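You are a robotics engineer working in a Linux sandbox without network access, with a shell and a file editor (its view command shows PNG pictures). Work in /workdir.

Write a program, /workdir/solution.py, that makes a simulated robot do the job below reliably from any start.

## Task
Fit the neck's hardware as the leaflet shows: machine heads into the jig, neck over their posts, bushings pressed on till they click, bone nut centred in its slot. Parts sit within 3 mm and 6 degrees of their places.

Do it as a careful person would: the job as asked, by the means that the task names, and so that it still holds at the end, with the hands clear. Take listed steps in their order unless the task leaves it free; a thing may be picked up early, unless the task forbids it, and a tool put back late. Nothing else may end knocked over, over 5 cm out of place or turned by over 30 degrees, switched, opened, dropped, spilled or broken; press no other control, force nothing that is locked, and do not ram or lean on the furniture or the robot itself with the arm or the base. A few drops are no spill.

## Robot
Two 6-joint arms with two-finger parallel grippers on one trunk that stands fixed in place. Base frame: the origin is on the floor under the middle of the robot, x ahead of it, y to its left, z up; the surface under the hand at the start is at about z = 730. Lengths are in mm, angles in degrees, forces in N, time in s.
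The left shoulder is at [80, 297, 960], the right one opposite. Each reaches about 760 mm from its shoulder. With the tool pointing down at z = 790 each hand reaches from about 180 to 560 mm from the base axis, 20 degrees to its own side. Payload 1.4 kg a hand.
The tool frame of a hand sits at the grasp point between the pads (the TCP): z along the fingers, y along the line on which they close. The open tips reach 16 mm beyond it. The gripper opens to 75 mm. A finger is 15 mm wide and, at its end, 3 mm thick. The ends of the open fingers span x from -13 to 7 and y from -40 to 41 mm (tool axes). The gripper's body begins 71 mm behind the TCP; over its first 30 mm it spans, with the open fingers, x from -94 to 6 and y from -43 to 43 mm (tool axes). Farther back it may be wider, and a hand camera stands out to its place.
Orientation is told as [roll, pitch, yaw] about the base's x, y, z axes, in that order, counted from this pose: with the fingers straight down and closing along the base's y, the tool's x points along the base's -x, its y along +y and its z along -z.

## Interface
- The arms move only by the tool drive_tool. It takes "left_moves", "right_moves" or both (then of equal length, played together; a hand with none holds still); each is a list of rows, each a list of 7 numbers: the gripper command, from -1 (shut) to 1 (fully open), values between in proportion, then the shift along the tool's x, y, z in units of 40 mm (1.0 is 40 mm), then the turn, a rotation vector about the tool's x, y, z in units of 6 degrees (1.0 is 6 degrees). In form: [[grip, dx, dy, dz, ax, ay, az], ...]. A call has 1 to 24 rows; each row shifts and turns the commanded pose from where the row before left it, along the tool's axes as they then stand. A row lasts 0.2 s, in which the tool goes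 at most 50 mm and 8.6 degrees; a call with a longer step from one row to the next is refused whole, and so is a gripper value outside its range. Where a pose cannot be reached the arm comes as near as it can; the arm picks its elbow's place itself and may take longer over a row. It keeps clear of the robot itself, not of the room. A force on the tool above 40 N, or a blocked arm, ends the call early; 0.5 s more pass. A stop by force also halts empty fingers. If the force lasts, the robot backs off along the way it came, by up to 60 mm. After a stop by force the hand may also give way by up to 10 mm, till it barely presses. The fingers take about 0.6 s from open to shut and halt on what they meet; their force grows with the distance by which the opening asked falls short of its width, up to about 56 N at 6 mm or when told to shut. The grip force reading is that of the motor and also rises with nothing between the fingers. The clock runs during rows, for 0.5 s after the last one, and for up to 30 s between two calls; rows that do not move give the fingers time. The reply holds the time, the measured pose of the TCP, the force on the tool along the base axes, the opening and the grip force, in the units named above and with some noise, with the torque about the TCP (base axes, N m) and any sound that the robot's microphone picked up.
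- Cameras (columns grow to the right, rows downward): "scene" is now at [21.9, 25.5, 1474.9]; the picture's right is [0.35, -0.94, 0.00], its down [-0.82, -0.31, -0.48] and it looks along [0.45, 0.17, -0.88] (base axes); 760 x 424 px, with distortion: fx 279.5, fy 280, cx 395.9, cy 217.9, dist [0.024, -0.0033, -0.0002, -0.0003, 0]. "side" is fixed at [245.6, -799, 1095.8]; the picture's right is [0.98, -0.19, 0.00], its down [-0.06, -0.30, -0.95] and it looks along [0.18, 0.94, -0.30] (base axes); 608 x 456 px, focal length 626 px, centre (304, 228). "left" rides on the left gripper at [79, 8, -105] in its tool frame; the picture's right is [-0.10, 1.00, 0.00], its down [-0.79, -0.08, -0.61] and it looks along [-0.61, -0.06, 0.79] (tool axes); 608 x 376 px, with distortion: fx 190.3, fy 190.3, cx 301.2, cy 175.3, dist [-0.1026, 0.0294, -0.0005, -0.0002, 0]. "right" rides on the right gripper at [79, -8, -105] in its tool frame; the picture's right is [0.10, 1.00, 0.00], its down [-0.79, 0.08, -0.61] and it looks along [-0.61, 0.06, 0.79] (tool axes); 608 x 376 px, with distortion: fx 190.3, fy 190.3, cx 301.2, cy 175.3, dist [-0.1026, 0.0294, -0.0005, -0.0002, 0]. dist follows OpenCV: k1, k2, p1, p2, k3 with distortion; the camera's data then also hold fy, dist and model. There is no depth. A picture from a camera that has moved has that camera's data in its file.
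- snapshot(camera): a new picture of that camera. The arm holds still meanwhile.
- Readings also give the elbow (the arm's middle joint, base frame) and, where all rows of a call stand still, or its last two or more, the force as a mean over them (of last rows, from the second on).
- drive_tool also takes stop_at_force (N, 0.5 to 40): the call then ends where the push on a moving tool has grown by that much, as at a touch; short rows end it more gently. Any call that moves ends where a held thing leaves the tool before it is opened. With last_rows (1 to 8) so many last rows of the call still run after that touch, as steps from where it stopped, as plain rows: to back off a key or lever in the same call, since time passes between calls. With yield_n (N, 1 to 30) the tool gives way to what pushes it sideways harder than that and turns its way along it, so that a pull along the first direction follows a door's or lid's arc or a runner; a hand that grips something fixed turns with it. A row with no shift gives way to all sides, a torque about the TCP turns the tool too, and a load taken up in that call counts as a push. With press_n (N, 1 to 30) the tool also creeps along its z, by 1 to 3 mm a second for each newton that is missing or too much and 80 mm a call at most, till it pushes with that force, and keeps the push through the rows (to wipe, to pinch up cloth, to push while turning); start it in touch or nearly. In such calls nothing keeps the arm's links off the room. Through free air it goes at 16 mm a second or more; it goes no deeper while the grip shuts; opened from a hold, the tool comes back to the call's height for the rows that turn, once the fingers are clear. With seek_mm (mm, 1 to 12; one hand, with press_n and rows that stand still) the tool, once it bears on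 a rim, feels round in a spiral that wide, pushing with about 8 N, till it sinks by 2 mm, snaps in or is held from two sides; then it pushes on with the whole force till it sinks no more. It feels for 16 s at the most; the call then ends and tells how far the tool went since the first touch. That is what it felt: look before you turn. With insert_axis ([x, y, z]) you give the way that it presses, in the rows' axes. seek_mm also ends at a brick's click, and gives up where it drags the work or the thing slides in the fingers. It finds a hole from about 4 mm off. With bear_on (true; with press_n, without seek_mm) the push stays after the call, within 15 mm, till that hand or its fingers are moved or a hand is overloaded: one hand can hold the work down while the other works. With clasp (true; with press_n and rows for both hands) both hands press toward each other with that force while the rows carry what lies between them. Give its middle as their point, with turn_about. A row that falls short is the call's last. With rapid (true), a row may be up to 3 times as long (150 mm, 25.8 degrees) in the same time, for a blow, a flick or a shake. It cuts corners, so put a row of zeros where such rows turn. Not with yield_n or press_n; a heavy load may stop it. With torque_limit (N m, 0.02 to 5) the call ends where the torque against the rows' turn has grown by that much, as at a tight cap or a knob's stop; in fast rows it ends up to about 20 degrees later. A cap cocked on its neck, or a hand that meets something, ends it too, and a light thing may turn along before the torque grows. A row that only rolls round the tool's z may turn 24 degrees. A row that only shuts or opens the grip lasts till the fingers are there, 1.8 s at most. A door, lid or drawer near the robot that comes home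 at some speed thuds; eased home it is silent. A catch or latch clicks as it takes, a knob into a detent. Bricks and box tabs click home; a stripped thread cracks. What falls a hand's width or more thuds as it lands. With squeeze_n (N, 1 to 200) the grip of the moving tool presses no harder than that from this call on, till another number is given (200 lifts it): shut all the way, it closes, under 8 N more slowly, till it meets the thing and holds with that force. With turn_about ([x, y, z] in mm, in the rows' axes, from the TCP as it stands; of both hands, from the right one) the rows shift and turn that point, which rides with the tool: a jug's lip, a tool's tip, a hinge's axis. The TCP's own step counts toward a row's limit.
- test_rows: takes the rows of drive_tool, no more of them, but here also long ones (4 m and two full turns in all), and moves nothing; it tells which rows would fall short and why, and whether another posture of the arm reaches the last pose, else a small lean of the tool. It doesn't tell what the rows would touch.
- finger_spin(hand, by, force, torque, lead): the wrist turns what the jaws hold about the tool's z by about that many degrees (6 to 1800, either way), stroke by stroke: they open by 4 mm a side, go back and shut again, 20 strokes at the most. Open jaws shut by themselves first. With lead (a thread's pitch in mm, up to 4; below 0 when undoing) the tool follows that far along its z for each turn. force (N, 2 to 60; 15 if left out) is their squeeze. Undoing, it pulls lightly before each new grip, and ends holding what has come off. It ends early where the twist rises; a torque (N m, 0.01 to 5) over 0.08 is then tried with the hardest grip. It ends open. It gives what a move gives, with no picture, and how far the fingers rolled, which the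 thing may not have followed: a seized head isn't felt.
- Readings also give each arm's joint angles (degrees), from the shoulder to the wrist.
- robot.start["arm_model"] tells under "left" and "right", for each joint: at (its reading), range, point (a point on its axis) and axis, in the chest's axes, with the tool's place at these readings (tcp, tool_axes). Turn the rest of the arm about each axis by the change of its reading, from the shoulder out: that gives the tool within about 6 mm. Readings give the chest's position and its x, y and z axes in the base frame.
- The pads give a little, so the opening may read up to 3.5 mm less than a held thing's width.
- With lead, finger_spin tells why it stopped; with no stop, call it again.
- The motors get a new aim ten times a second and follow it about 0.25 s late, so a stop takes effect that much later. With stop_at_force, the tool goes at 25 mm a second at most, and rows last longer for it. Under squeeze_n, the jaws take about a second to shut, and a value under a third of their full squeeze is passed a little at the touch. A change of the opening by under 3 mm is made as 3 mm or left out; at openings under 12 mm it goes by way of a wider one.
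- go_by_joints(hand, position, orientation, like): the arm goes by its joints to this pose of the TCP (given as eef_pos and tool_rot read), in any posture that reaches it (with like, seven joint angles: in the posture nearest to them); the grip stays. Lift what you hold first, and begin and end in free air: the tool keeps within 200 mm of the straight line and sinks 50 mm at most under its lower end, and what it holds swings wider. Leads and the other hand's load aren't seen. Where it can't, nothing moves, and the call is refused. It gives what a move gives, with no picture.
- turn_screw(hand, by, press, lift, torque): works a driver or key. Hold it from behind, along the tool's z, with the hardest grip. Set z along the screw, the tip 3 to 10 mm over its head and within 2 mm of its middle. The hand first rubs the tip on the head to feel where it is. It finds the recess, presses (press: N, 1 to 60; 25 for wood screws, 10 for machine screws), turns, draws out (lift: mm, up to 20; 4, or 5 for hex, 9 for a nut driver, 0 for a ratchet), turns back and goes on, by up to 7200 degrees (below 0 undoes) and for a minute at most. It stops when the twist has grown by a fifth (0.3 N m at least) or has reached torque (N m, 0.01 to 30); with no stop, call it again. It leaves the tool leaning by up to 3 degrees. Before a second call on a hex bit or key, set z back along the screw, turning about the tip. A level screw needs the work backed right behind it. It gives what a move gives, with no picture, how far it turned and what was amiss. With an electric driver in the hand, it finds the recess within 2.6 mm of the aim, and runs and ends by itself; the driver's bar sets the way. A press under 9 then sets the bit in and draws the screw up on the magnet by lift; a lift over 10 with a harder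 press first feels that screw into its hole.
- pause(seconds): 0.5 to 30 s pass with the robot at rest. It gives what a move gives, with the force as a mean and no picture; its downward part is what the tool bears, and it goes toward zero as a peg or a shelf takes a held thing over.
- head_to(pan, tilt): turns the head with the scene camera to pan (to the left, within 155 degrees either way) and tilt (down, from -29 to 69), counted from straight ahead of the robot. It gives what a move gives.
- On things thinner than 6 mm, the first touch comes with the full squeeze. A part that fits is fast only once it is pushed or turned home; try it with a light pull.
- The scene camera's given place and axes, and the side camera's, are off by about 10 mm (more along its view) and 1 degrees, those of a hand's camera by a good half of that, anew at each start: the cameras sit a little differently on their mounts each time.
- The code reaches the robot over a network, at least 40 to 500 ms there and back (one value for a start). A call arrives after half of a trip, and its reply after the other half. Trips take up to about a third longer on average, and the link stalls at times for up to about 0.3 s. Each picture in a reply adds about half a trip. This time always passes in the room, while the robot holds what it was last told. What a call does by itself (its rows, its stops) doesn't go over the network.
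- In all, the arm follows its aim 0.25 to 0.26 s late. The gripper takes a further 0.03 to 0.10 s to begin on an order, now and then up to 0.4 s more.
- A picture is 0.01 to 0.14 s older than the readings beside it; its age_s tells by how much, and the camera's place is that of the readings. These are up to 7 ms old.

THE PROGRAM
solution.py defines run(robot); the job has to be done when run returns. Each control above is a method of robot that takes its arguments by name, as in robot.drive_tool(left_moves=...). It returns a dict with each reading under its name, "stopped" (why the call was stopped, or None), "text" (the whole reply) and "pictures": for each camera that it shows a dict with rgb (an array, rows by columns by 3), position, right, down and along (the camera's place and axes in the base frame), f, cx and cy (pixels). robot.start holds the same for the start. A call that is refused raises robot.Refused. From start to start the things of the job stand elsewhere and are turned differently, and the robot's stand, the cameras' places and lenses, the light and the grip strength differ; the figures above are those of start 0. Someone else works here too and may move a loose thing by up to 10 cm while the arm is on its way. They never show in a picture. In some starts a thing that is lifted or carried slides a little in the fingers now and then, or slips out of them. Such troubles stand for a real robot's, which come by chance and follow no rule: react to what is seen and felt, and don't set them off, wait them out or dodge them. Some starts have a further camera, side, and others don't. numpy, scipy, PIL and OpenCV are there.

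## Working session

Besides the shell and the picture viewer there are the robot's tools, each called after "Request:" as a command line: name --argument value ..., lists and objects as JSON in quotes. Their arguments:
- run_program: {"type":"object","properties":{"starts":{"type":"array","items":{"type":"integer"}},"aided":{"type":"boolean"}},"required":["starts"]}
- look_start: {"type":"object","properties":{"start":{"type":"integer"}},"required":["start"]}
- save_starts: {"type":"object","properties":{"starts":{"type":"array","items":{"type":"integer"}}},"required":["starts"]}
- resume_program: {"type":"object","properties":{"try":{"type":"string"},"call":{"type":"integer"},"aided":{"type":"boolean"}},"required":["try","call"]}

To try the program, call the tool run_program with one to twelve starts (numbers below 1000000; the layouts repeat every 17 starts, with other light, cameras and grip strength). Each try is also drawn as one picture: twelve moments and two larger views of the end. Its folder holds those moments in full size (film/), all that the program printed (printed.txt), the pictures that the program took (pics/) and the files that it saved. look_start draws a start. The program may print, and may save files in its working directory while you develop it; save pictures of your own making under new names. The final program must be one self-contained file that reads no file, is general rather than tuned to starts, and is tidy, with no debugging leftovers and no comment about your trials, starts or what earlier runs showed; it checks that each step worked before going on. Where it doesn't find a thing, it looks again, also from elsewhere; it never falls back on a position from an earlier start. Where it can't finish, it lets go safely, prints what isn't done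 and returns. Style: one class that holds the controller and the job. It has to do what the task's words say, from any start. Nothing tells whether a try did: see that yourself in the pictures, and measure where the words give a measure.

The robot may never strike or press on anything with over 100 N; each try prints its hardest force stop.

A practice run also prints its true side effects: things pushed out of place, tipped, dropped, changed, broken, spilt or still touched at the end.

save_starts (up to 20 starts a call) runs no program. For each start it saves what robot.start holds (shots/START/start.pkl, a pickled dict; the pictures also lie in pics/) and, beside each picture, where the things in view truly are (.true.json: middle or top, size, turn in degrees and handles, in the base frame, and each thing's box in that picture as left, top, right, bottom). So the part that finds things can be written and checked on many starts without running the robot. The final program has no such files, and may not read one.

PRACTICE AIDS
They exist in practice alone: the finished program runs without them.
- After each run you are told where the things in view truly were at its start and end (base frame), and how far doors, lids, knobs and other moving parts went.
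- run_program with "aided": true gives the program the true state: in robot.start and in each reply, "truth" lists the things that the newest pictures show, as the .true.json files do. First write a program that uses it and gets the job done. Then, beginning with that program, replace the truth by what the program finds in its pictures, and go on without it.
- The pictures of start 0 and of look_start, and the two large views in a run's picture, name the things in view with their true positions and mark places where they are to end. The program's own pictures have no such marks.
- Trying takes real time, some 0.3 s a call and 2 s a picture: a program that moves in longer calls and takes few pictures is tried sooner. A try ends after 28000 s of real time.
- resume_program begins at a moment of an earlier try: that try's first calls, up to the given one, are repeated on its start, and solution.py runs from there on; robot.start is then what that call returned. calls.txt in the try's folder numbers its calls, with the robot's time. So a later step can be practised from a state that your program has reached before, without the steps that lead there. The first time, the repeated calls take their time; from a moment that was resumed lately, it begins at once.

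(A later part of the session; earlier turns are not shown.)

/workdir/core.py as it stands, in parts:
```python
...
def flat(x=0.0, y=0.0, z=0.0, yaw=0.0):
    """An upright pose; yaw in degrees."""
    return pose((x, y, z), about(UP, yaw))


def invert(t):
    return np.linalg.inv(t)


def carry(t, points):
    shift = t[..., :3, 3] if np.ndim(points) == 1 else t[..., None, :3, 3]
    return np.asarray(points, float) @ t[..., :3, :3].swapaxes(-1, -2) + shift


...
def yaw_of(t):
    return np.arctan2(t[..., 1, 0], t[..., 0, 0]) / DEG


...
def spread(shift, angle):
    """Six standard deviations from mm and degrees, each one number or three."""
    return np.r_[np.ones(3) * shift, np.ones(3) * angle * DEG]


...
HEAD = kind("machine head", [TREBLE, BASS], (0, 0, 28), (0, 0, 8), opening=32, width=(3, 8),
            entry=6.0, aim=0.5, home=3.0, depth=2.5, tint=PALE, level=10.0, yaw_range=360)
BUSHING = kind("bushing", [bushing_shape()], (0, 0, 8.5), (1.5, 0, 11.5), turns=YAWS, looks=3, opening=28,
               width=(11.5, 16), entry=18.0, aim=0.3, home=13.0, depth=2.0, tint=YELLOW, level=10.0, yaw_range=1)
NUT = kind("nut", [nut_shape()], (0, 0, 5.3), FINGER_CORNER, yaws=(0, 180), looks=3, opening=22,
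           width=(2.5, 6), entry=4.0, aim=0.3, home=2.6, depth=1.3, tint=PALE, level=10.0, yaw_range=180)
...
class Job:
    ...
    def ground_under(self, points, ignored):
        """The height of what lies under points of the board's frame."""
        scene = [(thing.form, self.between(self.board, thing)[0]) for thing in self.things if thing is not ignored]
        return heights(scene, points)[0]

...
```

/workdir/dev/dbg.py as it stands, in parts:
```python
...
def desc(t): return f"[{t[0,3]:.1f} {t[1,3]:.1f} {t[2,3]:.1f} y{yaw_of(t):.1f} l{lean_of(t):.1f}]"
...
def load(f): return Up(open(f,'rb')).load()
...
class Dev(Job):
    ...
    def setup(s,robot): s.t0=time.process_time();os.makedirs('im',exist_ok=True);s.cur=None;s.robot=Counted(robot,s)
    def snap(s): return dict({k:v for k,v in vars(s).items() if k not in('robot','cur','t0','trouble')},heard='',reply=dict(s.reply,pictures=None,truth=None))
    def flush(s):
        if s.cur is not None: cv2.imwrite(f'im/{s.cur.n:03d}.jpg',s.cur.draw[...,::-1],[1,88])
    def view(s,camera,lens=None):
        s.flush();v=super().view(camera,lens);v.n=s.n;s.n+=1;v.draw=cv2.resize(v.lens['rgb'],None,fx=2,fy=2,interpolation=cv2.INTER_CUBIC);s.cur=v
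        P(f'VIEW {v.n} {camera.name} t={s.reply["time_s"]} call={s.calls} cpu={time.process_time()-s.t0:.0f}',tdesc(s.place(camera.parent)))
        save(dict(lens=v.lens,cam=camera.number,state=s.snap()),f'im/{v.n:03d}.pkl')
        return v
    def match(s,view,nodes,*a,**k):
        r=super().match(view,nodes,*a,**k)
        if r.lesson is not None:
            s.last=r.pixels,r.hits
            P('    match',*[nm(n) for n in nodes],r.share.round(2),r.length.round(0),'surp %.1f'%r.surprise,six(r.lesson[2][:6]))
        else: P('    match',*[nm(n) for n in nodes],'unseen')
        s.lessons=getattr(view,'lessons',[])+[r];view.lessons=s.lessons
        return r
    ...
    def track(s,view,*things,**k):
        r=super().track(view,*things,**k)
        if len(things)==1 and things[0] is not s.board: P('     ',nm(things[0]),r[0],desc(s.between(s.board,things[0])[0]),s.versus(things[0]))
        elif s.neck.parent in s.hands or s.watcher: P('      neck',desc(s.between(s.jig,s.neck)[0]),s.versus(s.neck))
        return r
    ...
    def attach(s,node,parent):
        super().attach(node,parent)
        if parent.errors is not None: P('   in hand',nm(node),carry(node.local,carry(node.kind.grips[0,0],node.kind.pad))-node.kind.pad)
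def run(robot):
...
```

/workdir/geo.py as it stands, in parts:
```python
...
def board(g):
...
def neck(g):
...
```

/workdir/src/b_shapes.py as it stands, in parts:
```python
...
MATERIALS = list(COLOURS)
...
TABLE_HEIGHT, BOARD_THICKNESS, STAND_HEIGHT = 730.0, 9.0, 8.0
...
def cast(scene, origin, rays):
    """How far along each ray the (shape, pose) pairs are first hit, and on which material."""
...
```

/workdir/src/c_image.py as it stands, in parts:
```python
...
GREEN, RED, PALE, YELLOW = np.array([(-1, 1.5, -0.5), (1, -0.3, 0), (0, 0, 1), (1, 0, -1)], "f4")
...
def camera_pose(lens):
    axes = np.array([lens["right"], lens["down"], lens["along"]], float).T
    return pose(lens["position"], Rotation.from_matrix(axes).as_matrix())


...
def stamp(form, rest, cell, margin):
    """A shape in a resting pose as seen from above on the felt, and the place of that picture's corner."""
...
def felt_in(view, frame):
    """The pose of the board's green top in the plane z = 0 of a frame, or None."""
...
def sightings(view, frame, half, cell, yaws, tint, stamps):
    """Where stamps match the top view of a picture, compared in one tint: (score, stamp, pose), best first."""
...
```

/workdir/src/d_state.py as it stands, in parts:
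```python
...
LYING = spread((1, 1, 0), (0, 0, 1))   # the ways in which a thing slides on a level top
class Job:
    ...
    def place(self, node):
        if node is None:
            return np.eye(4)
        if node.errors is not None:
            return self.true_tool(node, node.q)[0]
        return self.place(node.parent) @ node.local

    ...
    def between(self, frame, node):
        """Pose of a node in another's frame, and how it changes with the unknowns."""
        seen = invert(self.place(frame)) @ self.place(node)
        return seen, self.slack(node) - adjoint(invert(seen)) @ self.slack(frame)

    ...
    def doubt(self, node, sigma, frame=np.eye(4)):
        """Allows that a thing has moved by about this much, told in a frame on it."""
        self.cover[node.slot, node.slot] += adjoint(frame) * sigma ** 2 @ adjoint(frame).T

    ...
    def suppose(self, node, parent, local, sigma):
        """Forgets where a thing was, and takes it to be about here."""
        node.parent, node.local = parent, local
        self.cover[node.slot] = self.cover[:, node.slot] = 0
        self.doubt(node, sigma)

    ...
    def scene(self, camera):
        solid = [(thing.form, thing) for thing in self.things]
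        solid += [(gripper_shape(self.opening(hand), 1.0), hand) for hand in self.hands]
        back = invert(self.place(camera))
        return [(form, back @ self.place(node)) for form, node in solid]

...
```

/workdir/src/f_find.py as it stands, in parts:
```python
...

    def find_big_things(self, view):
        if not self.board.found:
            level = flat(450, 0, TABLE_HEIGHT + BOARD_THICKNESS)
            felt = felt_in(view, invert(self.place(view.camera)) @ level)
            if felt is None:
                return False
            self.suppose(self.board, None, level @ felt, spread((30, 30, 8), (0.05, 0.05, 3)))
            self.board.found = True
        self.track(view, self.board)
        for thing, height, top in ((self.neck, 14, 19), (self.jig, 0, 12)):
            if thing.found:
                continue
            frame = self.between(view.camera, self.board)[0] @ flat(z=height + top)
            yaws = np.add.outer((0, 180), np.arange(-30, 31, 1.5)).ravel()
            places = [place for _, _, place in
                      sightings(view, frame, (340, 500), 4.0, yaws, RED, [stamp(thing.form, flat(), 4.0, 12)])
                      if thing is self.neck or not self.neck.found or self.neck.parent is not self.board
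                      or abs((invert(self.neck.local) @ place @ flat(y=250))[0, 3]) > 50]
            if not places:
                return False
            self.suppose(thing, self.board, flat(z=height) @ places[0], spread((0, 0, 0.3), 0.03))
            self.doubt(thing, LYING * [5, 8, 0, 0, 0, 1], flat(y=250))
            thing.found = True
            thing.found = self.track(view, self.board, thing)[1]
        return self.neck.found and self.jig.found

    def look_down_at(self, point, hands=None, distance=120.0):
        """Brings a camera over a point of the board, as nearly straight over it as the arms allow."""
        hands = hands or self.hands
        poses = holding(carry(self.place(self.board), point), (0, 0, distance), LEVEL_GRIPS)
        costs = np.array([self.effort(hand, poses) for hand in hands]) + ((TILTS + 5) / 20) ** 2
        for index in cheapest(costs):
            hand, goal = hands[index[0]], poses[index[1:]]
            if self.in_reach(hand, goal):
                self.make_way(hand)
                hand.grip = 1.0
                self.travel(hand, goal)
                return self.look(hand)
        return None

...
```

View /workdir/start0/pics/000_scene.png

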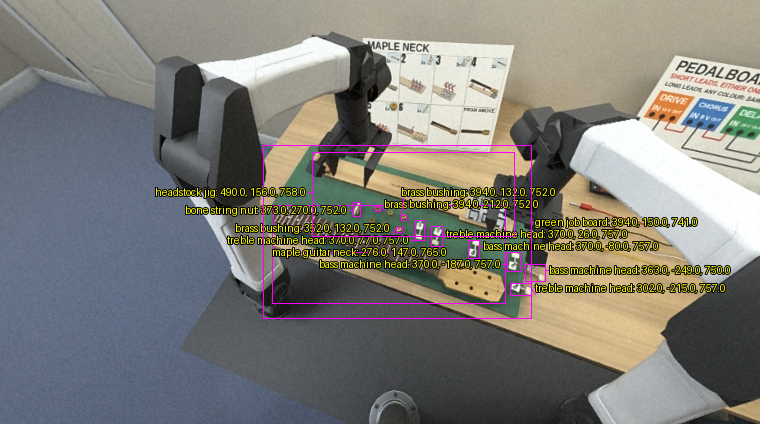

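```bash
cd /workdir && grep -E "VIEW|choose.*True|FOUND|Trace|Error" runs/018_start0/log.txt | cut -c1-200; head -20 runs/018_start8/log.txt | cut -c1-200
```

```text
VIEW 0 left t=0.0 call=0 cpu=0 [348.4 244.9 955.2 y-0 t0]
VIEW 1 right t=1.2 call=1 cpu=0 [312.8 -107.3 956.8 y1 t-0]
VIEW 2 scene t=9.9 call=5 cpu=1 [0.0 0.0 0.0 y-180 t-0]
VIEW 3 right t=17.6 call=8 cpu=4 [368.2 -154.6 862.2 y30 t-5]
   choose bass9 True [-40.3 -335.0 -0.0 y1.8 l0.0] err [-2.4  8.8  1.3] true bass [370.0, -187.0, 757.0] y-88.0 l0
   choose treb10 True [-92.7 -348.7 0.0 y-94.4 l1.8] err [-2.3  7.6  1.5] true treb [302.0, -215.0, 757.0] y-4.0 l0
   choose bass11 True [-40.4 -229.3 0.0 y5.0 l0.0] err [-4.1  8.4  1.3] true bass [370.0, -80.0, 757.0] y-86.0 l0
   choose bass12 True [-29.0 -379.0 -2.8 y-103.2 l10.4] err [-3.3 10.2  3.3] true bass [363.0, -249.0, 750.0] y171.0 l18
   choose bass13 True [-41.0 -244.4 22.5 y95.3 l12.2] err [-21.5  13.   20.2] true bass [370.0, -80.0, 757.0] y-86.0 l0
   choose nut8 True [93.2 -261.2 8.5 y0.5 l0.0] err [ 110.9 -371.4    1.3] true bone [373.0, 270.0, 752.0] y-90.0 l0
VIEW 4 right t=30.1 call=11 cpu=13 [359.8 -32.1 859.2 y45 t-0]
   choose treb14 True [-7.9 -123.5 -0.0 y174.3 l0.0] err [-0.1  0.1  0.5] true treb [370.0, 26.0, 757.0] y-95.0 l0
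VIEW 5 left t=42.0 call=15 cpu=15 [363.8 93.5 862.2 y-30 t-5]
   choose bush15 True [-42.4 62.1 8.0 y-0.0 l0.0] err [-0.4  0.1  0. ] true bras [352.0, 212.0, 752.0] y90.0 l0
   choose bush16 True [-0.6 -17.8 8.0 y-0.0 l0.0] err [-0.6  0.2  0. ] true bras [394.0, 132.0, 752.0] y90.0 l0
   choose bush17 True [-42.5 -17.9 8.0 y-0.0 l0.0] err [-0.5  0.1  0. ] true bras [352.0, 132.0, 752.0] y90.0 l0
   choose bush18 True [-0.6 62.2 8.1 y-0.0 l0.0] err [-0.6  0.2  0.1] true bras [394.0, 212.0, 752.0] y90.0 l0
   choose bush19 True [-0.7 22.2 8.1 y-0.0 l0.0] err [-0.7  0.2  0.1] true bras [394.0, 172.0, 752.0] y90.0 l0
   choose bush20 True [-42.6 22.1 8.1 y-0.0 l0.0] err [-0.6  0.1  0.1] true bras [352.0, 172.0, 752.0] y90.0 l0
FOUND jig6 [96.2 -243.1 -0.1 y0.0 l0.0] err [ 0.2  0.1 -0. ] true head [490.0, 156.0, 758.0] y-90.0 l0
FOUND neck7 [-118.1 -242.9 14.1 y-0.0 l0.0] err [0.  0.3 0.6] true mapl [276.0, 147.0, 765.0] y-90.0 l0
FOUND nut8 [93.3 -261.3 8.5 y0.5 l0.0] err [ 114.3 -381.3    0.5] true bone [373.0, 270.0, 752.0] y-90.0 l0
FOUND bass9 [-40.2 -335.0 -0.0 y1.9 l0.0] err [-0.1  0.5  0.5] true bass [370.0, -187.0, 757.0] y-88.0 l0
FOUND treb10 [-92.6 -348.8 0.0 y-94.4 l1.8] err [-0.4  0.3  0.7] true treb [302.0, -215.0, 757.0] y-4.0 l0
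FOUND bass11 [-40.3 -229.3 0.0 y5.1 l0.0] err [-0.2  0.1  0.5] true bass [370.0, -80.0, 757.0] y-86.0 l0
FOUND bass12 [-28.9 -379.1 -2.8 y-103.2 l10.4] err [-1.8  2.   2.5] true bass [363.0, -249.0, 750.0] y171.0 l18
FOUND bass13 [-40.9 -244.5 22.5 y95.3 l12.2] err [-17.6   5.1  19.4] true bass [370.0, -80.0, 757.0] y-86.0 l0
FOUND treb14 [-7.9 -123.5 -0.0 y174.3 l0.0] err [-0.1  0.1  0.5] true treb [370.0, 26.0, 757.0] y-95.0 l0
FOUND bush15 [-42.5 62.1 8.0 y-0.0 l0.0] err [-0.5  0.1  0. ] true bras [352.0, 212.0, 752.0] y90.0 l0
FOUND bush16 [-0.6 -17.8 8.0 y-0.0 l0.0] err [-0.6  0.2  0. ] true bras [394.0, 132.0, 752.0] y90.0 l0
FOUND bush17 [-42.6 -17.9 8.0 y-0.0 l0.0] err [-0.6  0.1  0. ] true bras [352.0, 132.0, 752.0] y90.0 l0
FOUND bush18 [-0.6 62.1 8.1 y-0.0 l0.0] err [-0.6  0.1  0.1] true bras [394.0, 212.0, 752.0] y90.0 l0
FOUND bush19 [-0.7 22.2 8.1 y-0.0 l0.0] err [-0.7  0.2  0.1] true bras [394.0, 172.0, 752.0] y90.0 l0
FOUND bush20 [-42.6 22.1 8.1 y-0.0 l0.0] err [-0.6  0.1  0.1] true bras [352.0, 172.0, 752.0] y90.0 l0
VIEW 0 left t=0.0 call=0 cpu=0 [334.8 253.4 954.8 y-0 t-0]
    match left0 [0.98] [270.] surp 1.1 [ 4.72 -0.95 -6.45  0.12  0.19 -0.01]
VIEW 1 right t=1.3 call=1 cpu=0 [270.0 -50.1 954.9 y1 t1]
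    match righ2 [0.97] [275.] surp 1.2 [ 1.77 -2.03 -6.89  0.01 -0.08  0.14]
    moved 8 short [-0.06  0.03 -0.18  0.1  -0.1   0.25] [0.5 0.  0.6] F [0.7, -0.5, -0.4]
    moved 17 short [-0.18  0.05 -0.13 -0.24 -0.07 -0.06] [ 1.2 -1.4  0. ] F [-0.9, 0.9, -1.2]
VIEW 2 scene t=10.1 call=5 cpu=1 [0.0 0.0 0.0 y-180 t-0]
    match boar5 [0.91] [629.] surp 3.5 [-50.52  18.33  49.21  -0.64  -0.69  -0.45]
    match boar5 neck7 [0.9  0.55] [634. 510.] surp 2.7 [ 0.42  0.26  0.63 -0.01  0.1   0.  ]
    match boar5 neck7 [0.9  0.55] [634. 514.] surp 2.3 [ 0.41  0.25  0.66 -0.02  0.1   0.  ]
    match boar5 jig6 [0.9  0.55] [ 538. 1153.] surp 3.5 [ 0.32 -0.06 -0.56 -0.01  0.02 -0.01]
    match boar5 jig6 [0.9  0.55] [ 538. 1153.] surp 3.1 [ 0.32 -0.07 -0.57 -0.01  0.02 -0.01]
    moved 17 short [ 0.28  0.3  -0.16 -0.08  0.17 -0.24] [-0.2  1.6 -1.5] F [-0.2, 0.5, -0.4]
VIEW 3 right t=19.0 call=8 cpu=5 [451.8 -71.1 865.8 y29 t10]
    match boar5 jig6 neck7 [0.1  0.44 0.63] [448. 686. 795.] surp 3.2 [ 3.29 -0.97 -2.99  0.03 -0.92  2.11]
    match boar5 jig6 neck7 [0.17 0.75 0.73] [386. 692. 850.] surp 4.4 [ 1.33  2.19 -6.76  0.49  1.61  2.31]
    match treb9 [0.61] [130.] surp 2.4 [-0.53 -2.4   0.14 -4.45  1.6  -9.43]
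    match treb9 [0.6] [130.] surp 2.7 [ 0.36 -1.39 -1.79 -2.77 -7.43 -9.45]
    match treb9 [0.52] [127.] surp 3.7 [  1.72  -0.29  -3.25  -0.48 -15.35  -9.26]
    match bass9 [0.8] [132.] surp 0.4 [-0.21 -0.85  0.38  0.38 -0.04  1.65]
```

```bash
cd /workdir && ls runs/018_start8/im runs/018_start0/im; cat mont.py crop.py; python mont.py v/a.png 2 0.5 - runs/018_start8/im/002.jpg runs/018_start0/im/002.jpg runs/018_start0/im/003.jpg runs/018_start0/im/004.jpg
```

```text
runs/018_start0/im:
000.jpg
000.pkl
001.jpg
001.pkl
002.jpg
002.pkl
003.jpg
003.pkl
004.jpg
004.pkl
005.jpg
005.pkl
c15.pkl

runs/018_start8/im:
000.jpg
000.pkl
001.jpg
001.pkl
002.jpg
002.pkl
003.jpg
003.pkl
004.jpg
004.pkl
005.jpg
005.pkl
c15.pkl
import sys
from PIL import Image, ImageDraw
def mont(files,out,cols=2,scale=1.0,crop=None):
    ims=[]
    for f in files:
        im=Image.open(f).convert('RGB')
        if crop: im=im.crop(crop)
        im=im.resize((int(im.width*scale),int(im.height*scale)),Image.LANCZOS)
        ImageDraw.Draw(im).text((3,3),f.split('/')[-1],fill=(255,0,0))
        ims.append(im)
    w=max(i.width for i in ims);h=max(i.height for i in ims)
    M=Image.new('RGB',(w*cols,h*((len(ims)+cols-1)//cols)))
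    for k,i in enumerate(ims): M.paste(i,(k%cols*w,k//cols*h))
    M.save(out)
if __name__=='__main__':
    a=sys.argv
    crop=None if a[4]=='-' else tuple(map(int,a[4].split(',')))
    mont(a[5:],a[1],int(a[2]),float(a[3]),crop)
import sys,pickle,cv2,numpy as np
# crop.py out cols scale x0,y0,x1,y1 pkl...
a=sys.argv;x0,y0,x1,y1=map(int,a[4].split(','));k=float(a[3]);cols=int(a[2]);ims=[]
for f in a[5:]:
    im=pickle.load(open(f,'rb'))['lens']['rgb'][y0:y1,x0:x1,::-1]
    im=cv2.resize(im,None,fx=k,fy=k,interpolation=cv2.INTER_CUBIC);cv2.putText(im,f.split('/')[1][:12]+' '+f[-7:-4],(3,12),0,.45,(0,0,255));ims.append(im)
while len(ims)%cols: ims.append(ims[0]*0)
cv2.imwrite(a[1],np.vstack([np.hstack(ims[i:i+cols]) for i in range(0,len(ims),cols)]))
```

View /workdir/v/a.png

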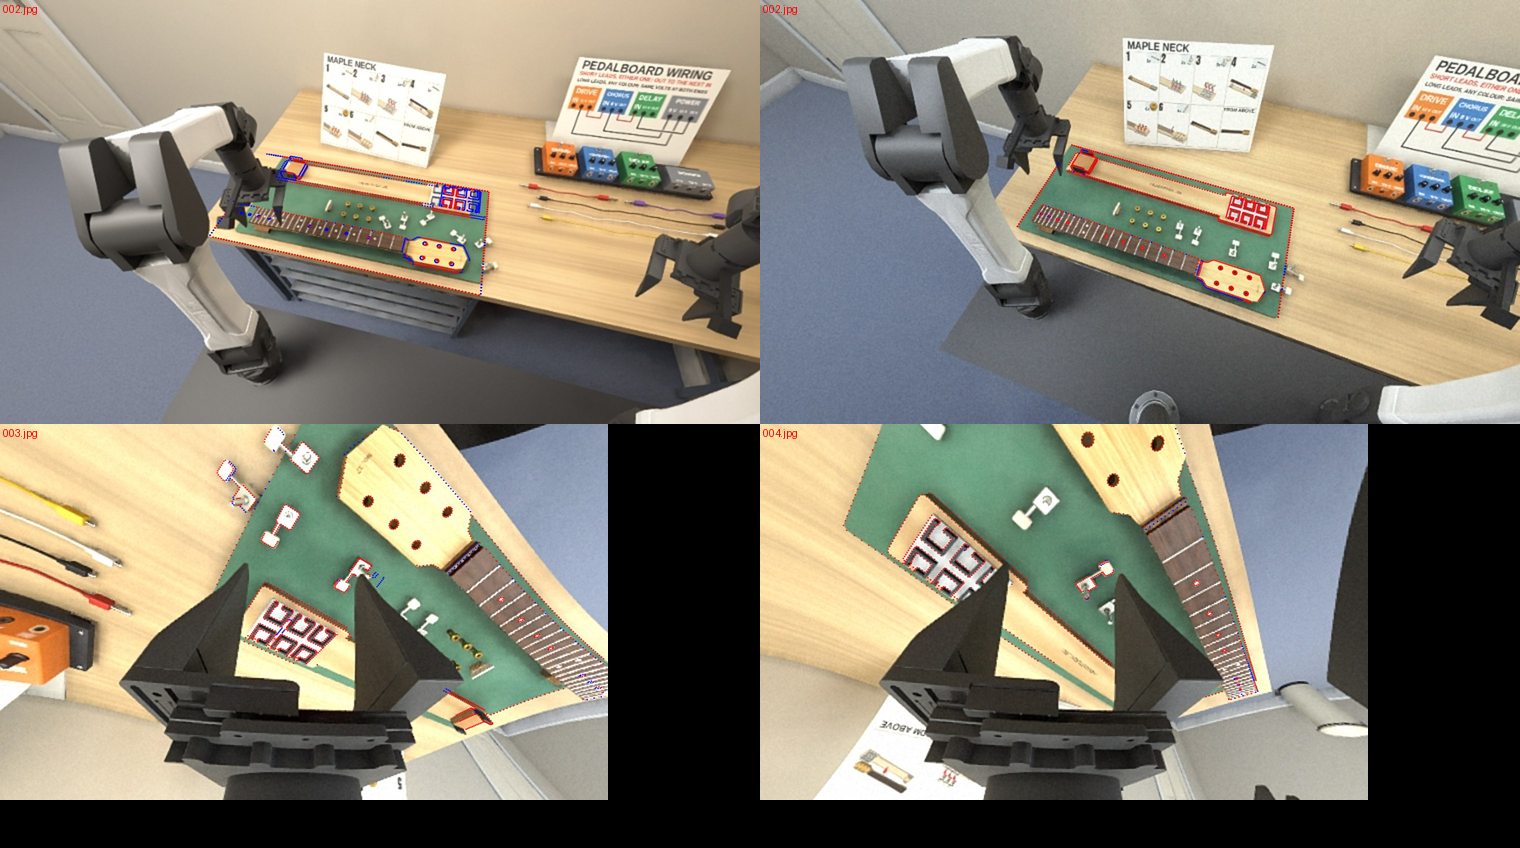

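```bash
cd /workdir && python - <<'E'
import re
s=open('src/f_find.py').read()
a=s.index("    def find_big_things"); b=s.index("    def look_down_at")
s=s[:a]+'''    def find_big_things(self, view):
        level = flat(450, 0, TABLE_HEIGHT + BOARD_THICKNESS)
        felt = felt_in(view, invert(self.place(view.camera)) @ level)
        if felt is None:
            return False
        self.suppose(self.board, None, level @ felt, spread((5, 5, 3), (0.05, 0.05, 0.5)))
        taken = []
        for thing, height, top in ((self.neck, 14, 19), (self.jig, 0, 12)):
            frame = self.between(view.camera, self.board)[0] @ flat(z=height + top)
            yaws = np.add.outer((0, 180), np.arange(-30, 31, 1.5)).ravel()
            places = [place for _, _, place in
                      sightings(view, frame, (340, 500), 4.0, yaws, RED, [stamp(thing.form, flat(), 4.0, 12)])
                      if all(abs(carry(invert(other) @ place, (0, 250, 0))[0]) > 50 for other in taken)]
            if not places:
                return False
            taken.append(places[0])
            self.suppose(thing, self.board, flat(z=height) @ places[0], spread((0, 0, 0.3), 0.03))
            self.doubt(thing, LYING * [4, 6, 0, 0, 0, 1], flat(y=250))
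        self.board.found = self.neck.found = self.jig.found = True
        self.track(view, self.neck, self.jig)
        for thing in (self.neck, self.jig):
            self.attach(thing, None)
        self.doubt(self.board, LYING * [10, 10, 0, 0, 0, 1.5])
        for thing in (self.neck, self.jig):
            self.attach(thing, self.board)
        self.track(view, self.board)
        return (self.match(view, [self.board, self.jig, self.neck]).share > (0.75, 0.65, 0.55)).all()

'''+s[b:]
open('src/f_find.py','w').write(s)
E
cat > dev/off.py <<'E'
import sys,pickle,json,glob,os
os.makedirs('/tmp/off',exist_ok=True)
src=''.join(open(f).read() for f in sorted(glob.glob('/workdir/src/*.py')))+'\n'+open('/workdir/dev/dbg.py').read()
os.chdir('/tmp/off');exec(src)
class Fake:
    class Refused(Exception): pass
    def __init__(s,start): s.start=start
def from_start(k):
    st=pickle.load(open(f'/workdir/shots/{k}/start.pkl','rb'));j=Dev(Fake(st));j.truth=json.load(open(f'/workdir/shots/{k}/pics/000_scene.true.json'))['things'];return j
def from_view(f):
    d=load('/workdir/runs/'+f);j=Dev.__new__(Dev);vars(j).update(d['state']);j.setup(Fake({}))
    if 'lens' not in d: return j,None
    v=j.view(j.nodes[d['cam']],d['lens']);return j,v
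E
cat > t.py <<'E'
exec(open('/workdir/dev/off.py').read())
def go(j,v,tag):
    j.suppose(j.head_camera, None, camera_pose(v.lens), spread((10, 10, 15), 1.0));t=time.time()
    r=j.find_big_things(v);j.flush();os.replace(f'im/{v.n:03d}.jpg',f'{tag}.jpg')
    b=[t for t in j.truth if 'board' in t['name']]
    print(tag,r,v.lessons[-1].share if hasattr(v,'lessons') else '',(j.board.local[:3,3]-[*b[0]['centre'][:2],739]).round(0),'%.1f'%yaw_of(j.board.local),desc(j.jig.local),desc(j.neck.local),'%.1f'%(time.time()-t))
for k in (0,8,16): go(*from_view(f'018_start{k}/im/002.pkl'),f'r{k}')
for k in range(17):
    j=from_start(k);go(j,j.view(j.head_camera,j.robot.start['pictures']['scene']),f's{k}')
E
python t.py
```

```text
Traceback (most recent call last):
  File "/workdir/t.py", line 7, in <module>
    for k in (0,8,16): go(*from_view(f'018_start{k}/im/002.pkl'),f'r{k}')
                       ~~^^^^^^^^^^^^^^^^^^^^^^^^^^^^^^^^^^^^^^^^^^^^^^^^
  File "/workdir/t.py", line 4, in go
    r=j.find_big_things(v);j.flush();os.replace(f'im/{v.n:03d}.jpg',f'{tag}.jpg')
  File "<string>", line 1050, in find_big_things
  File "<string>", line 1511, in attach
AttributeError: 'NoneType' object has no attribute 'errors'
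```

```bash
cd /workdir && sed -i 's/if parent.errors is not None: P(/if parent is not None and parent.errors is not None: P(/' dev/dbg.py && python t.py
```

```text
Traceback (most recent call last):
  File "/workdir/t.py", line 7, in <module>
    for k in (0,8,16): go(*from_view(f'018_start{k}/im/002.pkl'),f'r{k}')
                       ~~^^^^^^^^^^^^^^^^^^^^^^^^^^^^^^^^^^^^^^^^^^^^^^^^
  File "/workdir/t.py", line 6, in go
    print(tag,r,v.lessons[-1].share if hasattr(v,'lessons') else '',(j.board.local[:3,3]-[*b[0]['centre'][:2],739]).round(0),'%.1f'%yaw_of(j.board.local),desc(j.jig.local),desc(j.neck.local),'%.1f'%(time.time()-t))
                                                                                           ~^^^
IndexError: list index out of range
```

```bash
cd /workdir && sed -i "s/b=\[t for t in j.truth if 'board' in t\['name'\]\]/b=[t for t in j.truth if 'board' in t['name']] or [dict(centre=[0,0])]/" t.py && python t.py
```

```text
r0 True [0.96 0.97 0.8 ] [400. 159.   0.] 0.7 [94.9 -243.2 -0.0 y-0.1 l0.0] [-119.1 -242.8 14.0 y-0.2 l0.0] 2.7
r8 True [0.87 0.96 0.82] [ -3. -12.   0.] 0.0 [93.7 -241.9 0.1 y0.0 l0.0] [-121.2 -242.0 14.0 y-0.1 l0.0] 2.4
r16 True [0.88 0.97 0.84] [518.  48.  -0.] 0.8 [94.3 -243.1 0.1 y-0.0 l0.0] [-120.5 -242.7 13.9 y-0.1 l0.0] 2.5
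s0 True [0.84 0.87 0.79] [ 6. 10.  0.] 0.7 [95.2 -242.8 0.0 y0.1 l0.0] [-118.5 -243.1 14.0 y-0.1 l0.0] 2.4
s1 False  [-494. -150. -739.] 0.0 [0.0 0.0 0.0 y0.0 l0.0] [0.0 0.0 0.0 y0.0 l0.0] 0.0
s2 False  [-494. -150. -739.] 0.0 [0.0 0.0 0.0 y0.0 l0.0] [0.0 0.0 0.0 y0.0 l0.0] 0.0
s3 False [0.85 0.22 0.81] [  7. -18.   0.] 0.2 [-211.4 404.1 -0.0 y-178.3 l0.0] [-122.6 -244.2 14.0 y0.2 l0.0] 3.4
s4 True [0.97 0.88 0.86] [30. -1. -1.] -1.1 [95.2 -243.2 0.0 y0.0 l0.0] [-119.2 -242.6 14.0 y-0.1 l0.0] 2.3
s5 False [0.71 0.86 0.81] [-4. 10. -0.] 0.5 [94.5 -242.7 0.0 y-0.1 l0.0] [-120.8 -243.3 14.0 y-0.1 l0.0] 2.3
s6 True [0.84 0.95 0.82] [9. 6. 0.] -0.3 [95.7 -242.9 -0.0 y-0.0 l0.0] [-118.0 -243.1 14.1 y-0.1 l0.0] 2.2
s7 False  [-544. -200. -739.] 0.0 [0.0 0.0 0.0 y0.0 l0.0] [0.0 0.0 0.0 y0.0 l0.0] 0.0
s8 False  [-544. -250. -739.] 0.0 [0.0 0.0 0.0 y0.0 l0.0] [0.0 0.0 0.0 y0.0 l0.0] 0.0
s9 True [0.78 0.8  0.74] [-18.  18.   0.] 0.3 [96.1 -242.9 0.0 y0.0 l0.0] [-116.7 -243.6 14.1 y-0.1 l0.0] 2.3
s10 True [0.8  0.92 0.84] [ -2. -14.   0.] -0.1 [95.5 -242.8 -0.0 y0.1 l0.0] [-120.0 -242.7 14.0 y-0.0 l0.0] 2.4
s11 True [0.86 0.76 0.81] [ 3. 22.  0.] 0.8 [95.6 -242.8 -0.0 y0.1 l0.0] [-119.4 -243.6 14.0 y-0.0 l0.0] 2.4
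s12 True [0.88 0.87 0.79] [-2. -6.  0.] -0.4 [96.3 -276.6 0.0 y0.0 l0.0] [-118.0 -242.6 14.0 y-0.1 l0.0] 2.1
s13 True [0.94 0.99 0.86] [-2.  9.  0.] -0.3 [95.6 -243.1 0.1 y0.0 l0.0] [-119.4 -243.0 14.0 y-0.1 l0.0] 2.3
s14 False [0.72 0.86 0.82] [ 1.  4. -0.] -0.4 [94.3 -243.3 0.1 y-0.0 l0.0] [-121.1 -243.3 14.0 y-0.1 l0.0] 2.3
s15 False  [-544. -250. -739.] 0.0 [0.0 0.0 0.0 y0.0 l0.0] [0.0 0.0 0.0 y0.0 l0.0] 0.0
s16 True [0.87 0.98 0.83] [24. -3. -0.] 0.9 [95.8 -242.8 0.0 y0.1 l0.0] [-120.6 -242.4 14.0 y-0.1 l0.0] 2.4
```

```bash
cd /workdir && cat > t.py <<'E'
exec(open('/workdir/dev/off.py').read())
for k in (0,16):
  for n,st in ((3,-320),(4,-190),(5,-60)):
    j,v=from_view(f'018_start{k}/im/{n:03d}.pkl');T=j.truth
    j.track(v,j.board,j.jig,j.neck)
    B=np.array({0:[394,150,739],16:[494,50,739]}[k])
    for sort,key in ((HEAD,'machine'),(BUSHING,'bushing'),(NUT,'nut')):
        t0=time.time()
        level = flat(-30,st, sort.level + STAND_HEIGHT * (sort is not HEAD))
        stamps = [stamp(form, flat(), 1.5, 6) for form in sort.forms]
        eye = j.between(j.board, v.camera)[0]
        yaws = np.arange(0, sort.yaw_range, 7.5) - 90 * (sort is NUT)
        S=sightings(v, invert(eye) @ level, (150, 150), 1.5, yaws, sort.tint, stamps);seen=[];out=[]
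        for sc,num,p in S:
            m=carry(level@p,sort.forms[0].points.mean(0))
            if any(np.linalg.norm(m-a)<15 for a in seen): continue
            seen.append(m);d=min([np.linalg.norm((t['centre']-B-m)[:2]) for t in T if key in t['name']]+[999])
            out.append(f"{sc:.2f}{'*' if d<12 else ''}")
        print(k,n,sort.name,len(S),'%.1f'%(time.time()-t0),*out[:14])
E
python t.py
```

```text
0 3 machine head 979 0.8 0.92* 0.85* 0.81* 0.71 0.67 0.66 0.66 0.63* 0.62 0.59* 0.59 0.57 0.56 0.55
0 3 bushing 6 0.0 0.52 0.49 0.48 0.44 0.41 0.38
0 3 nut 140 0.2 0.60 0.60 0.59 0.56 0.56 0.54 0.54 0.51 0.49 0.47 0.47 0.47 0.47 0.46
0 4 machine head 803 0.6 0.93* 0.87* 0.68 0.68 0.66 0.62 0.59 0.58* 0.58* 0.57 0.56 0.56 0.54 0.54
0 4 bushing 11 0.0 0.60 0.57 0.57 0.48 0.47 0.46 0.45 0.45 0.43 0.39 0.37
0 4 nut 143 0.2 0.87 0.84 0.57 0.55 0.55 0.53 0.51 0.51 0.50 0.50 0.49 0.49 0.49 0.49
0 5 machine head 401 0.6 0.93* 0.90* 0.71 0.70 0.66 0.60 0.55 0.55 0.55 0.51 0.48 0.48* 0.40 0.40
0 5 bushing 9 0.0 0.98* 0.97* 0.97* 0.97* 0.97* 0.97* 0.50 0.50 0.35
0 5 nut 61 0.2 0.84 0.81 0.79 0.78 0.70 0.56 0.52 0.48 0.47 0.47 0.46 0.44 0.41 0.40
16 3 machine head 721 0.6 0.90* 0.88* 0.84* 0.68 0.64 0.64 0.63 0.62 0.60 0.59* 0.58 0.58* 0.56 0.55
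16 3 bushing 10 0.0 0.52 0.46 0.45 0.42 0.42 0.40 0.39 0.38 0.36
16 3 nut 103 0.2 0.70 0.61 0.55 0.53 0.53 0.53 0.51 0.51 0.46 0.46 0.45 0.45 0.45 0.45
16 4 machine head 916 0.6 0.92* 0.88* 0.84* 0.72 0.68 0.68 0.67 0.66 0.61 0.60 0.58* 0.58 0.57 0.56
16 4 bushing 8 0.0 0.56 0.47 0.41 0.41 0.40 0.40 0.36 0.36
16 4 nut 149 0.2 0.85 0.83 0.61 0.60 0.57 0.57 0.56 0.56 0.55 0.54 0.54 0.53 0.51 0.50
16 5 machine head 393 0.6 0.87* 0.87* 0.68 0.65 0.63 0.58 0.53 0.51 0.49 0.49 0.48 0.48 0.47 0.43
16 5 bushing 8 0.0 0.94* 0.92* 0.89* 0.82* 0.75* 0.45 0.44 0.43*
16 5 nut 64 0.2 0.88 0.87 0.86 0.82 0.77 0.74 0.72 0.67 0.59 0.53 0.52 0.52 0.51 0.49
```

```bash
cd /workdir && cat > t.py <<'E'
exec(open('/workdir/dev/off.py').read())
for k in (0,16):
  for n,st in ((3,-320),(4,-190),(5,-60)):
    j,v=from_view(f'018_start{k}/im/{n:03d}.pkl');T=j.truth
    j.track(v,j.board,j.jig,j.neck)
    B=np.array({0:[394,150,739],16:[494,50,739]}[k])
    px=np.stack(np.meshgrid(np.arange(20,590,12.),np.arange(5,200,8.)),-1).reshape(-1,2);L=v.lens
    und=cv2.undistortPoints(px[:,None],np.array([[L['f'],0,L['cx']],[0,L['fy'],L['cy']],[0,0,1]]),np.array(L['dist']))[:,0]
    d,m=cast(j.scene(v.camera),np.zeros(3),np.c_[und,np.ones(len(und))]);c=v.image[px[:,1].astype(int),px[:,0].astype(int)]
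    felt,table=(np.median(c[m==MATERIALS.index(x)],0) for x in('felt','maple'));print(felt,table,np.median(c[m==1],0))
    D=np.median(c[(m==1)&(d<260)],0)-felt;C=np.array([245,245,240])-felt;w=C-C@D/(D@D)*D;w=(w/w[2]).astype('f4');print(w)
    for tint in (PALE,np.array([-.3,0,1],'f4'),np.array([-.45,0,1],'f4'),w):
        sort,key=HEAD,'machine'
        t0=time.time()
        level = flat(-30,st, sort.level + STAND_HEIGHT * (sort is not HEAD))
        stamps = [stamp(form, flat(), 1.5, 6) for form in sort.forms]
        eye = j.between(j.board, v.camera)[0]
        yaws = np.arange(0, sort.yaw_range, 7.5) - 90 * (sort is NUT)
        S=sightings(v, invert(eye) @ level, (150, 150), 1.5, yaws, tint, stamps);seen=[];out=[]
        for sc,num,p in S:
            m=carry(level@p,sort.forms[0].points.mean(0))
            if any(np.linalg.norm(m-a)<15 for a in seen): continue
            g=j.ground_under(carry(level@p,sort.forms[0].corners),None)
            seen.append(m);d=min([np.linalg.norm((t['centre']-B-m)[:2]) for t in T if key in t['name']]+[999])
            out.append(f"{sc:.2f}{'*' if d<12 else ''}{'g' if g.max()>1 else ''}")
        print(k,n,len(S),*out[:16])
E
python t.py
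```

```text
[100.68 142.31 114.86] [254.09 253.23 188.93] [249.59 218.41 170.79]
[-0.5   0.22  1.  ]
0 3 979 0.92* 0.85* 0.81* 0.71 0.67 0.66 0.66 0.63* 0.62 0.59* 0.59g 0.57 0.56 0.55 0.54 0.54g
0 3 987 0.91* 0.88* 0.77* 0.74 0.71 0.70 0.70 0.65* 0.61 0.61g 0.60* 0.59g 0.57 0.57g 0.56 0.56
0 3 1026 0.90* 0.86* 0.77 0.74 0.73 0.73 0.71* 0.64* 0.62g 0.62 0.60g 0.60 0.57 0.57 0.57g 0.55
0 3 1098 0.90* 0.87* 0.74 0.73* 0.71 0.71 0.70 0.65* 0.61g 0.60 0.58g 0.58* 0.58 0.58g 0.56 0.55
[100.61 142.63 114.16] [253.91 237.69 163.39] [232.38 203.7  166.65]
[ 0.44 -3.03  1.  ]
0 4 803 0.93*g 0.87* 0.68 0.68g 0.66g 0.62 0.59 0.58* 0.58*g 0.57 0.56g 0.56g 0.54g 0.54 0.52g 0.51g
0 4 770 0.92*g 0.84* 0.70g 0.70g 0.65 0.61 0.60 0.58g 0.58 0.57 0.56*g 0.55g 0.54g 0.54g 0.53 0.52g
0 4 850 0.90*g 0.80* 0.73g 0.72g 0.61 0.61 0.59g 0.59 0.57g 0.57g 0.56g 0.56g 0.56 0.54g 0.54 0.53g
0 4 1033 0.90*g 0.87* 0.67 0.66 0.66 0.64g 0.64 0.64g 0.60g 0.58g 0.56g 0.56 0.55g 0.55g 0.55g 0.54
[68.53 95.15 75.9 ] [210.   167.94 100.1 ] [104.62  97.84  92.92]
[1.22 1.35 1.  ]
0 5 401 0.93* 0.90*g 0.71g 0.70 0.66 0.60g 0.55g 0.55 0.55g 0.51g 0.48g 0.48*g 0.40g 0.40g 0.38g 0.38g
0 5 374 0.91* 0.88*g 0.69 0.68 0.67g 0.66 0.62g 0.57g 0.57 0.57g 0.52g 0.51g 0.48*g 0.46g 0.44g 0.41g
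0 5 392 0.88* 0.86*g 0.70 0.70 0.63g 0.61g 0.60 0.58g 0.56 0.56g 0.54g 0.49 0.48*g 0.48g 0.46g 0.46g
0 5 547 0.94* 0.92*g 0.74g 0.73 0.61 0.57g 0.53g 0.53 0.53g 0.52g 0.52 0.51g 0.51g 0.50g 0.49 0.49
[ 83.91 116.84  96.15] [237.55 203.79 142.07] [211.7  180.91 138.25]
[-0.52  0.35  1.  ]
16 3 721 0.90* 0.88* 0.84* 0.68 0.64 0.64 0.63 0.62 0.60 0.59* 0.58 0.58* 0.56g 0.55 0.54g 0.52
16 3 748 0.86* 0.86* 0.86* 0.68 0.67 0.66 0.66 0.64 0.64 0.63* 0.62 0.59 0.57 0.56g 0.56g 0.54
16 3 748 0.84* 0.84* 0.80* 0.70 0.69 0.68 0.67* 0.65 0.65 0.63 0.63 0.58 0.56g 0.55g 0.55g 0.54g
16 3 809 0.85* 0.85* 0.84* 0.67 0.65 0.65 0.64 0.64 0.63 0.62* 0.61 0.58 0.56g 0.55g 0.55 0.55
[ 86.24 120.46  98.96] [228.3  206.99 149.83] [212.88 187.53 145.45]
[-0.54  0.32  1.  ]
16 4 916 0.92*g 0.88*g 0.84* 0.72 0.68 0.68g 0.67g 0.66g 0.61 0.60g 0.58* 0.58 0.57 0.56g 0.56g 0.53g
16 4 930 0.91*g 0.85*g 0.80* 0.71g 0.69g 0.69 0.65g 0.65 0.60* 0.60 0.60g 0.58g 0.58 0.57 0.56g 0.55g
16 4 1021 0.90*g 0.81*g 0.75* 0.74g 0.72g 0.64 0.62g 0.61 0.61g 0.59 0.58g 0.58 0.57g 0.57g 0.56g 0.55
16 4 1016 0.90*g 0.83*g 0.77* 0.70g 0.69g 0.67 0.64g 0.62 0.58g 0.57 0.56 0.55g 0.55g 0.55g 0.55g 0.54g
[ 71.59 100.13  80.14] [nan nan nan] [ 88.09  95.26 113.65]
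[-25.73 -45.98   1.  ]
16 5 393 0.87* 0.87* 0.68 0.65 0.63 0.58 0.53 0.51 0.49 0.49 0.48g 0.48g 0.47 0.43g 0.43g 0.41
16 5 335 0.85* 0.84* 0.64 0.64 0.60 0.60 0.54 0.53 0.53g 0.52 0.49g 0.48 0.40g 0.38 0.38g 0.37
16 5 353 0.81* 0.79* 0.65 0.60 0.59 0.58 0.55g 0.55 0.54 0.52 0.51 0.46g 0.46 0.45 0.44 0.43
16 5 518 0.90* 0.89* 0.68 0.64 0.60 0.59 0.59 0.58 0.58 0.54 0.52 0.52 0.51 0.51 0.51 0.50
numpy/_core/fromnumeric.py:3860: RuntimeWarning: Mean of empty slice.
  return _methods._mean(a, axis=axis, dtype=dtype,
numpy/_core/_methods.py:136: RuntimeWarning: invalid value encountered in divide
  ret = um.true_divide(
```

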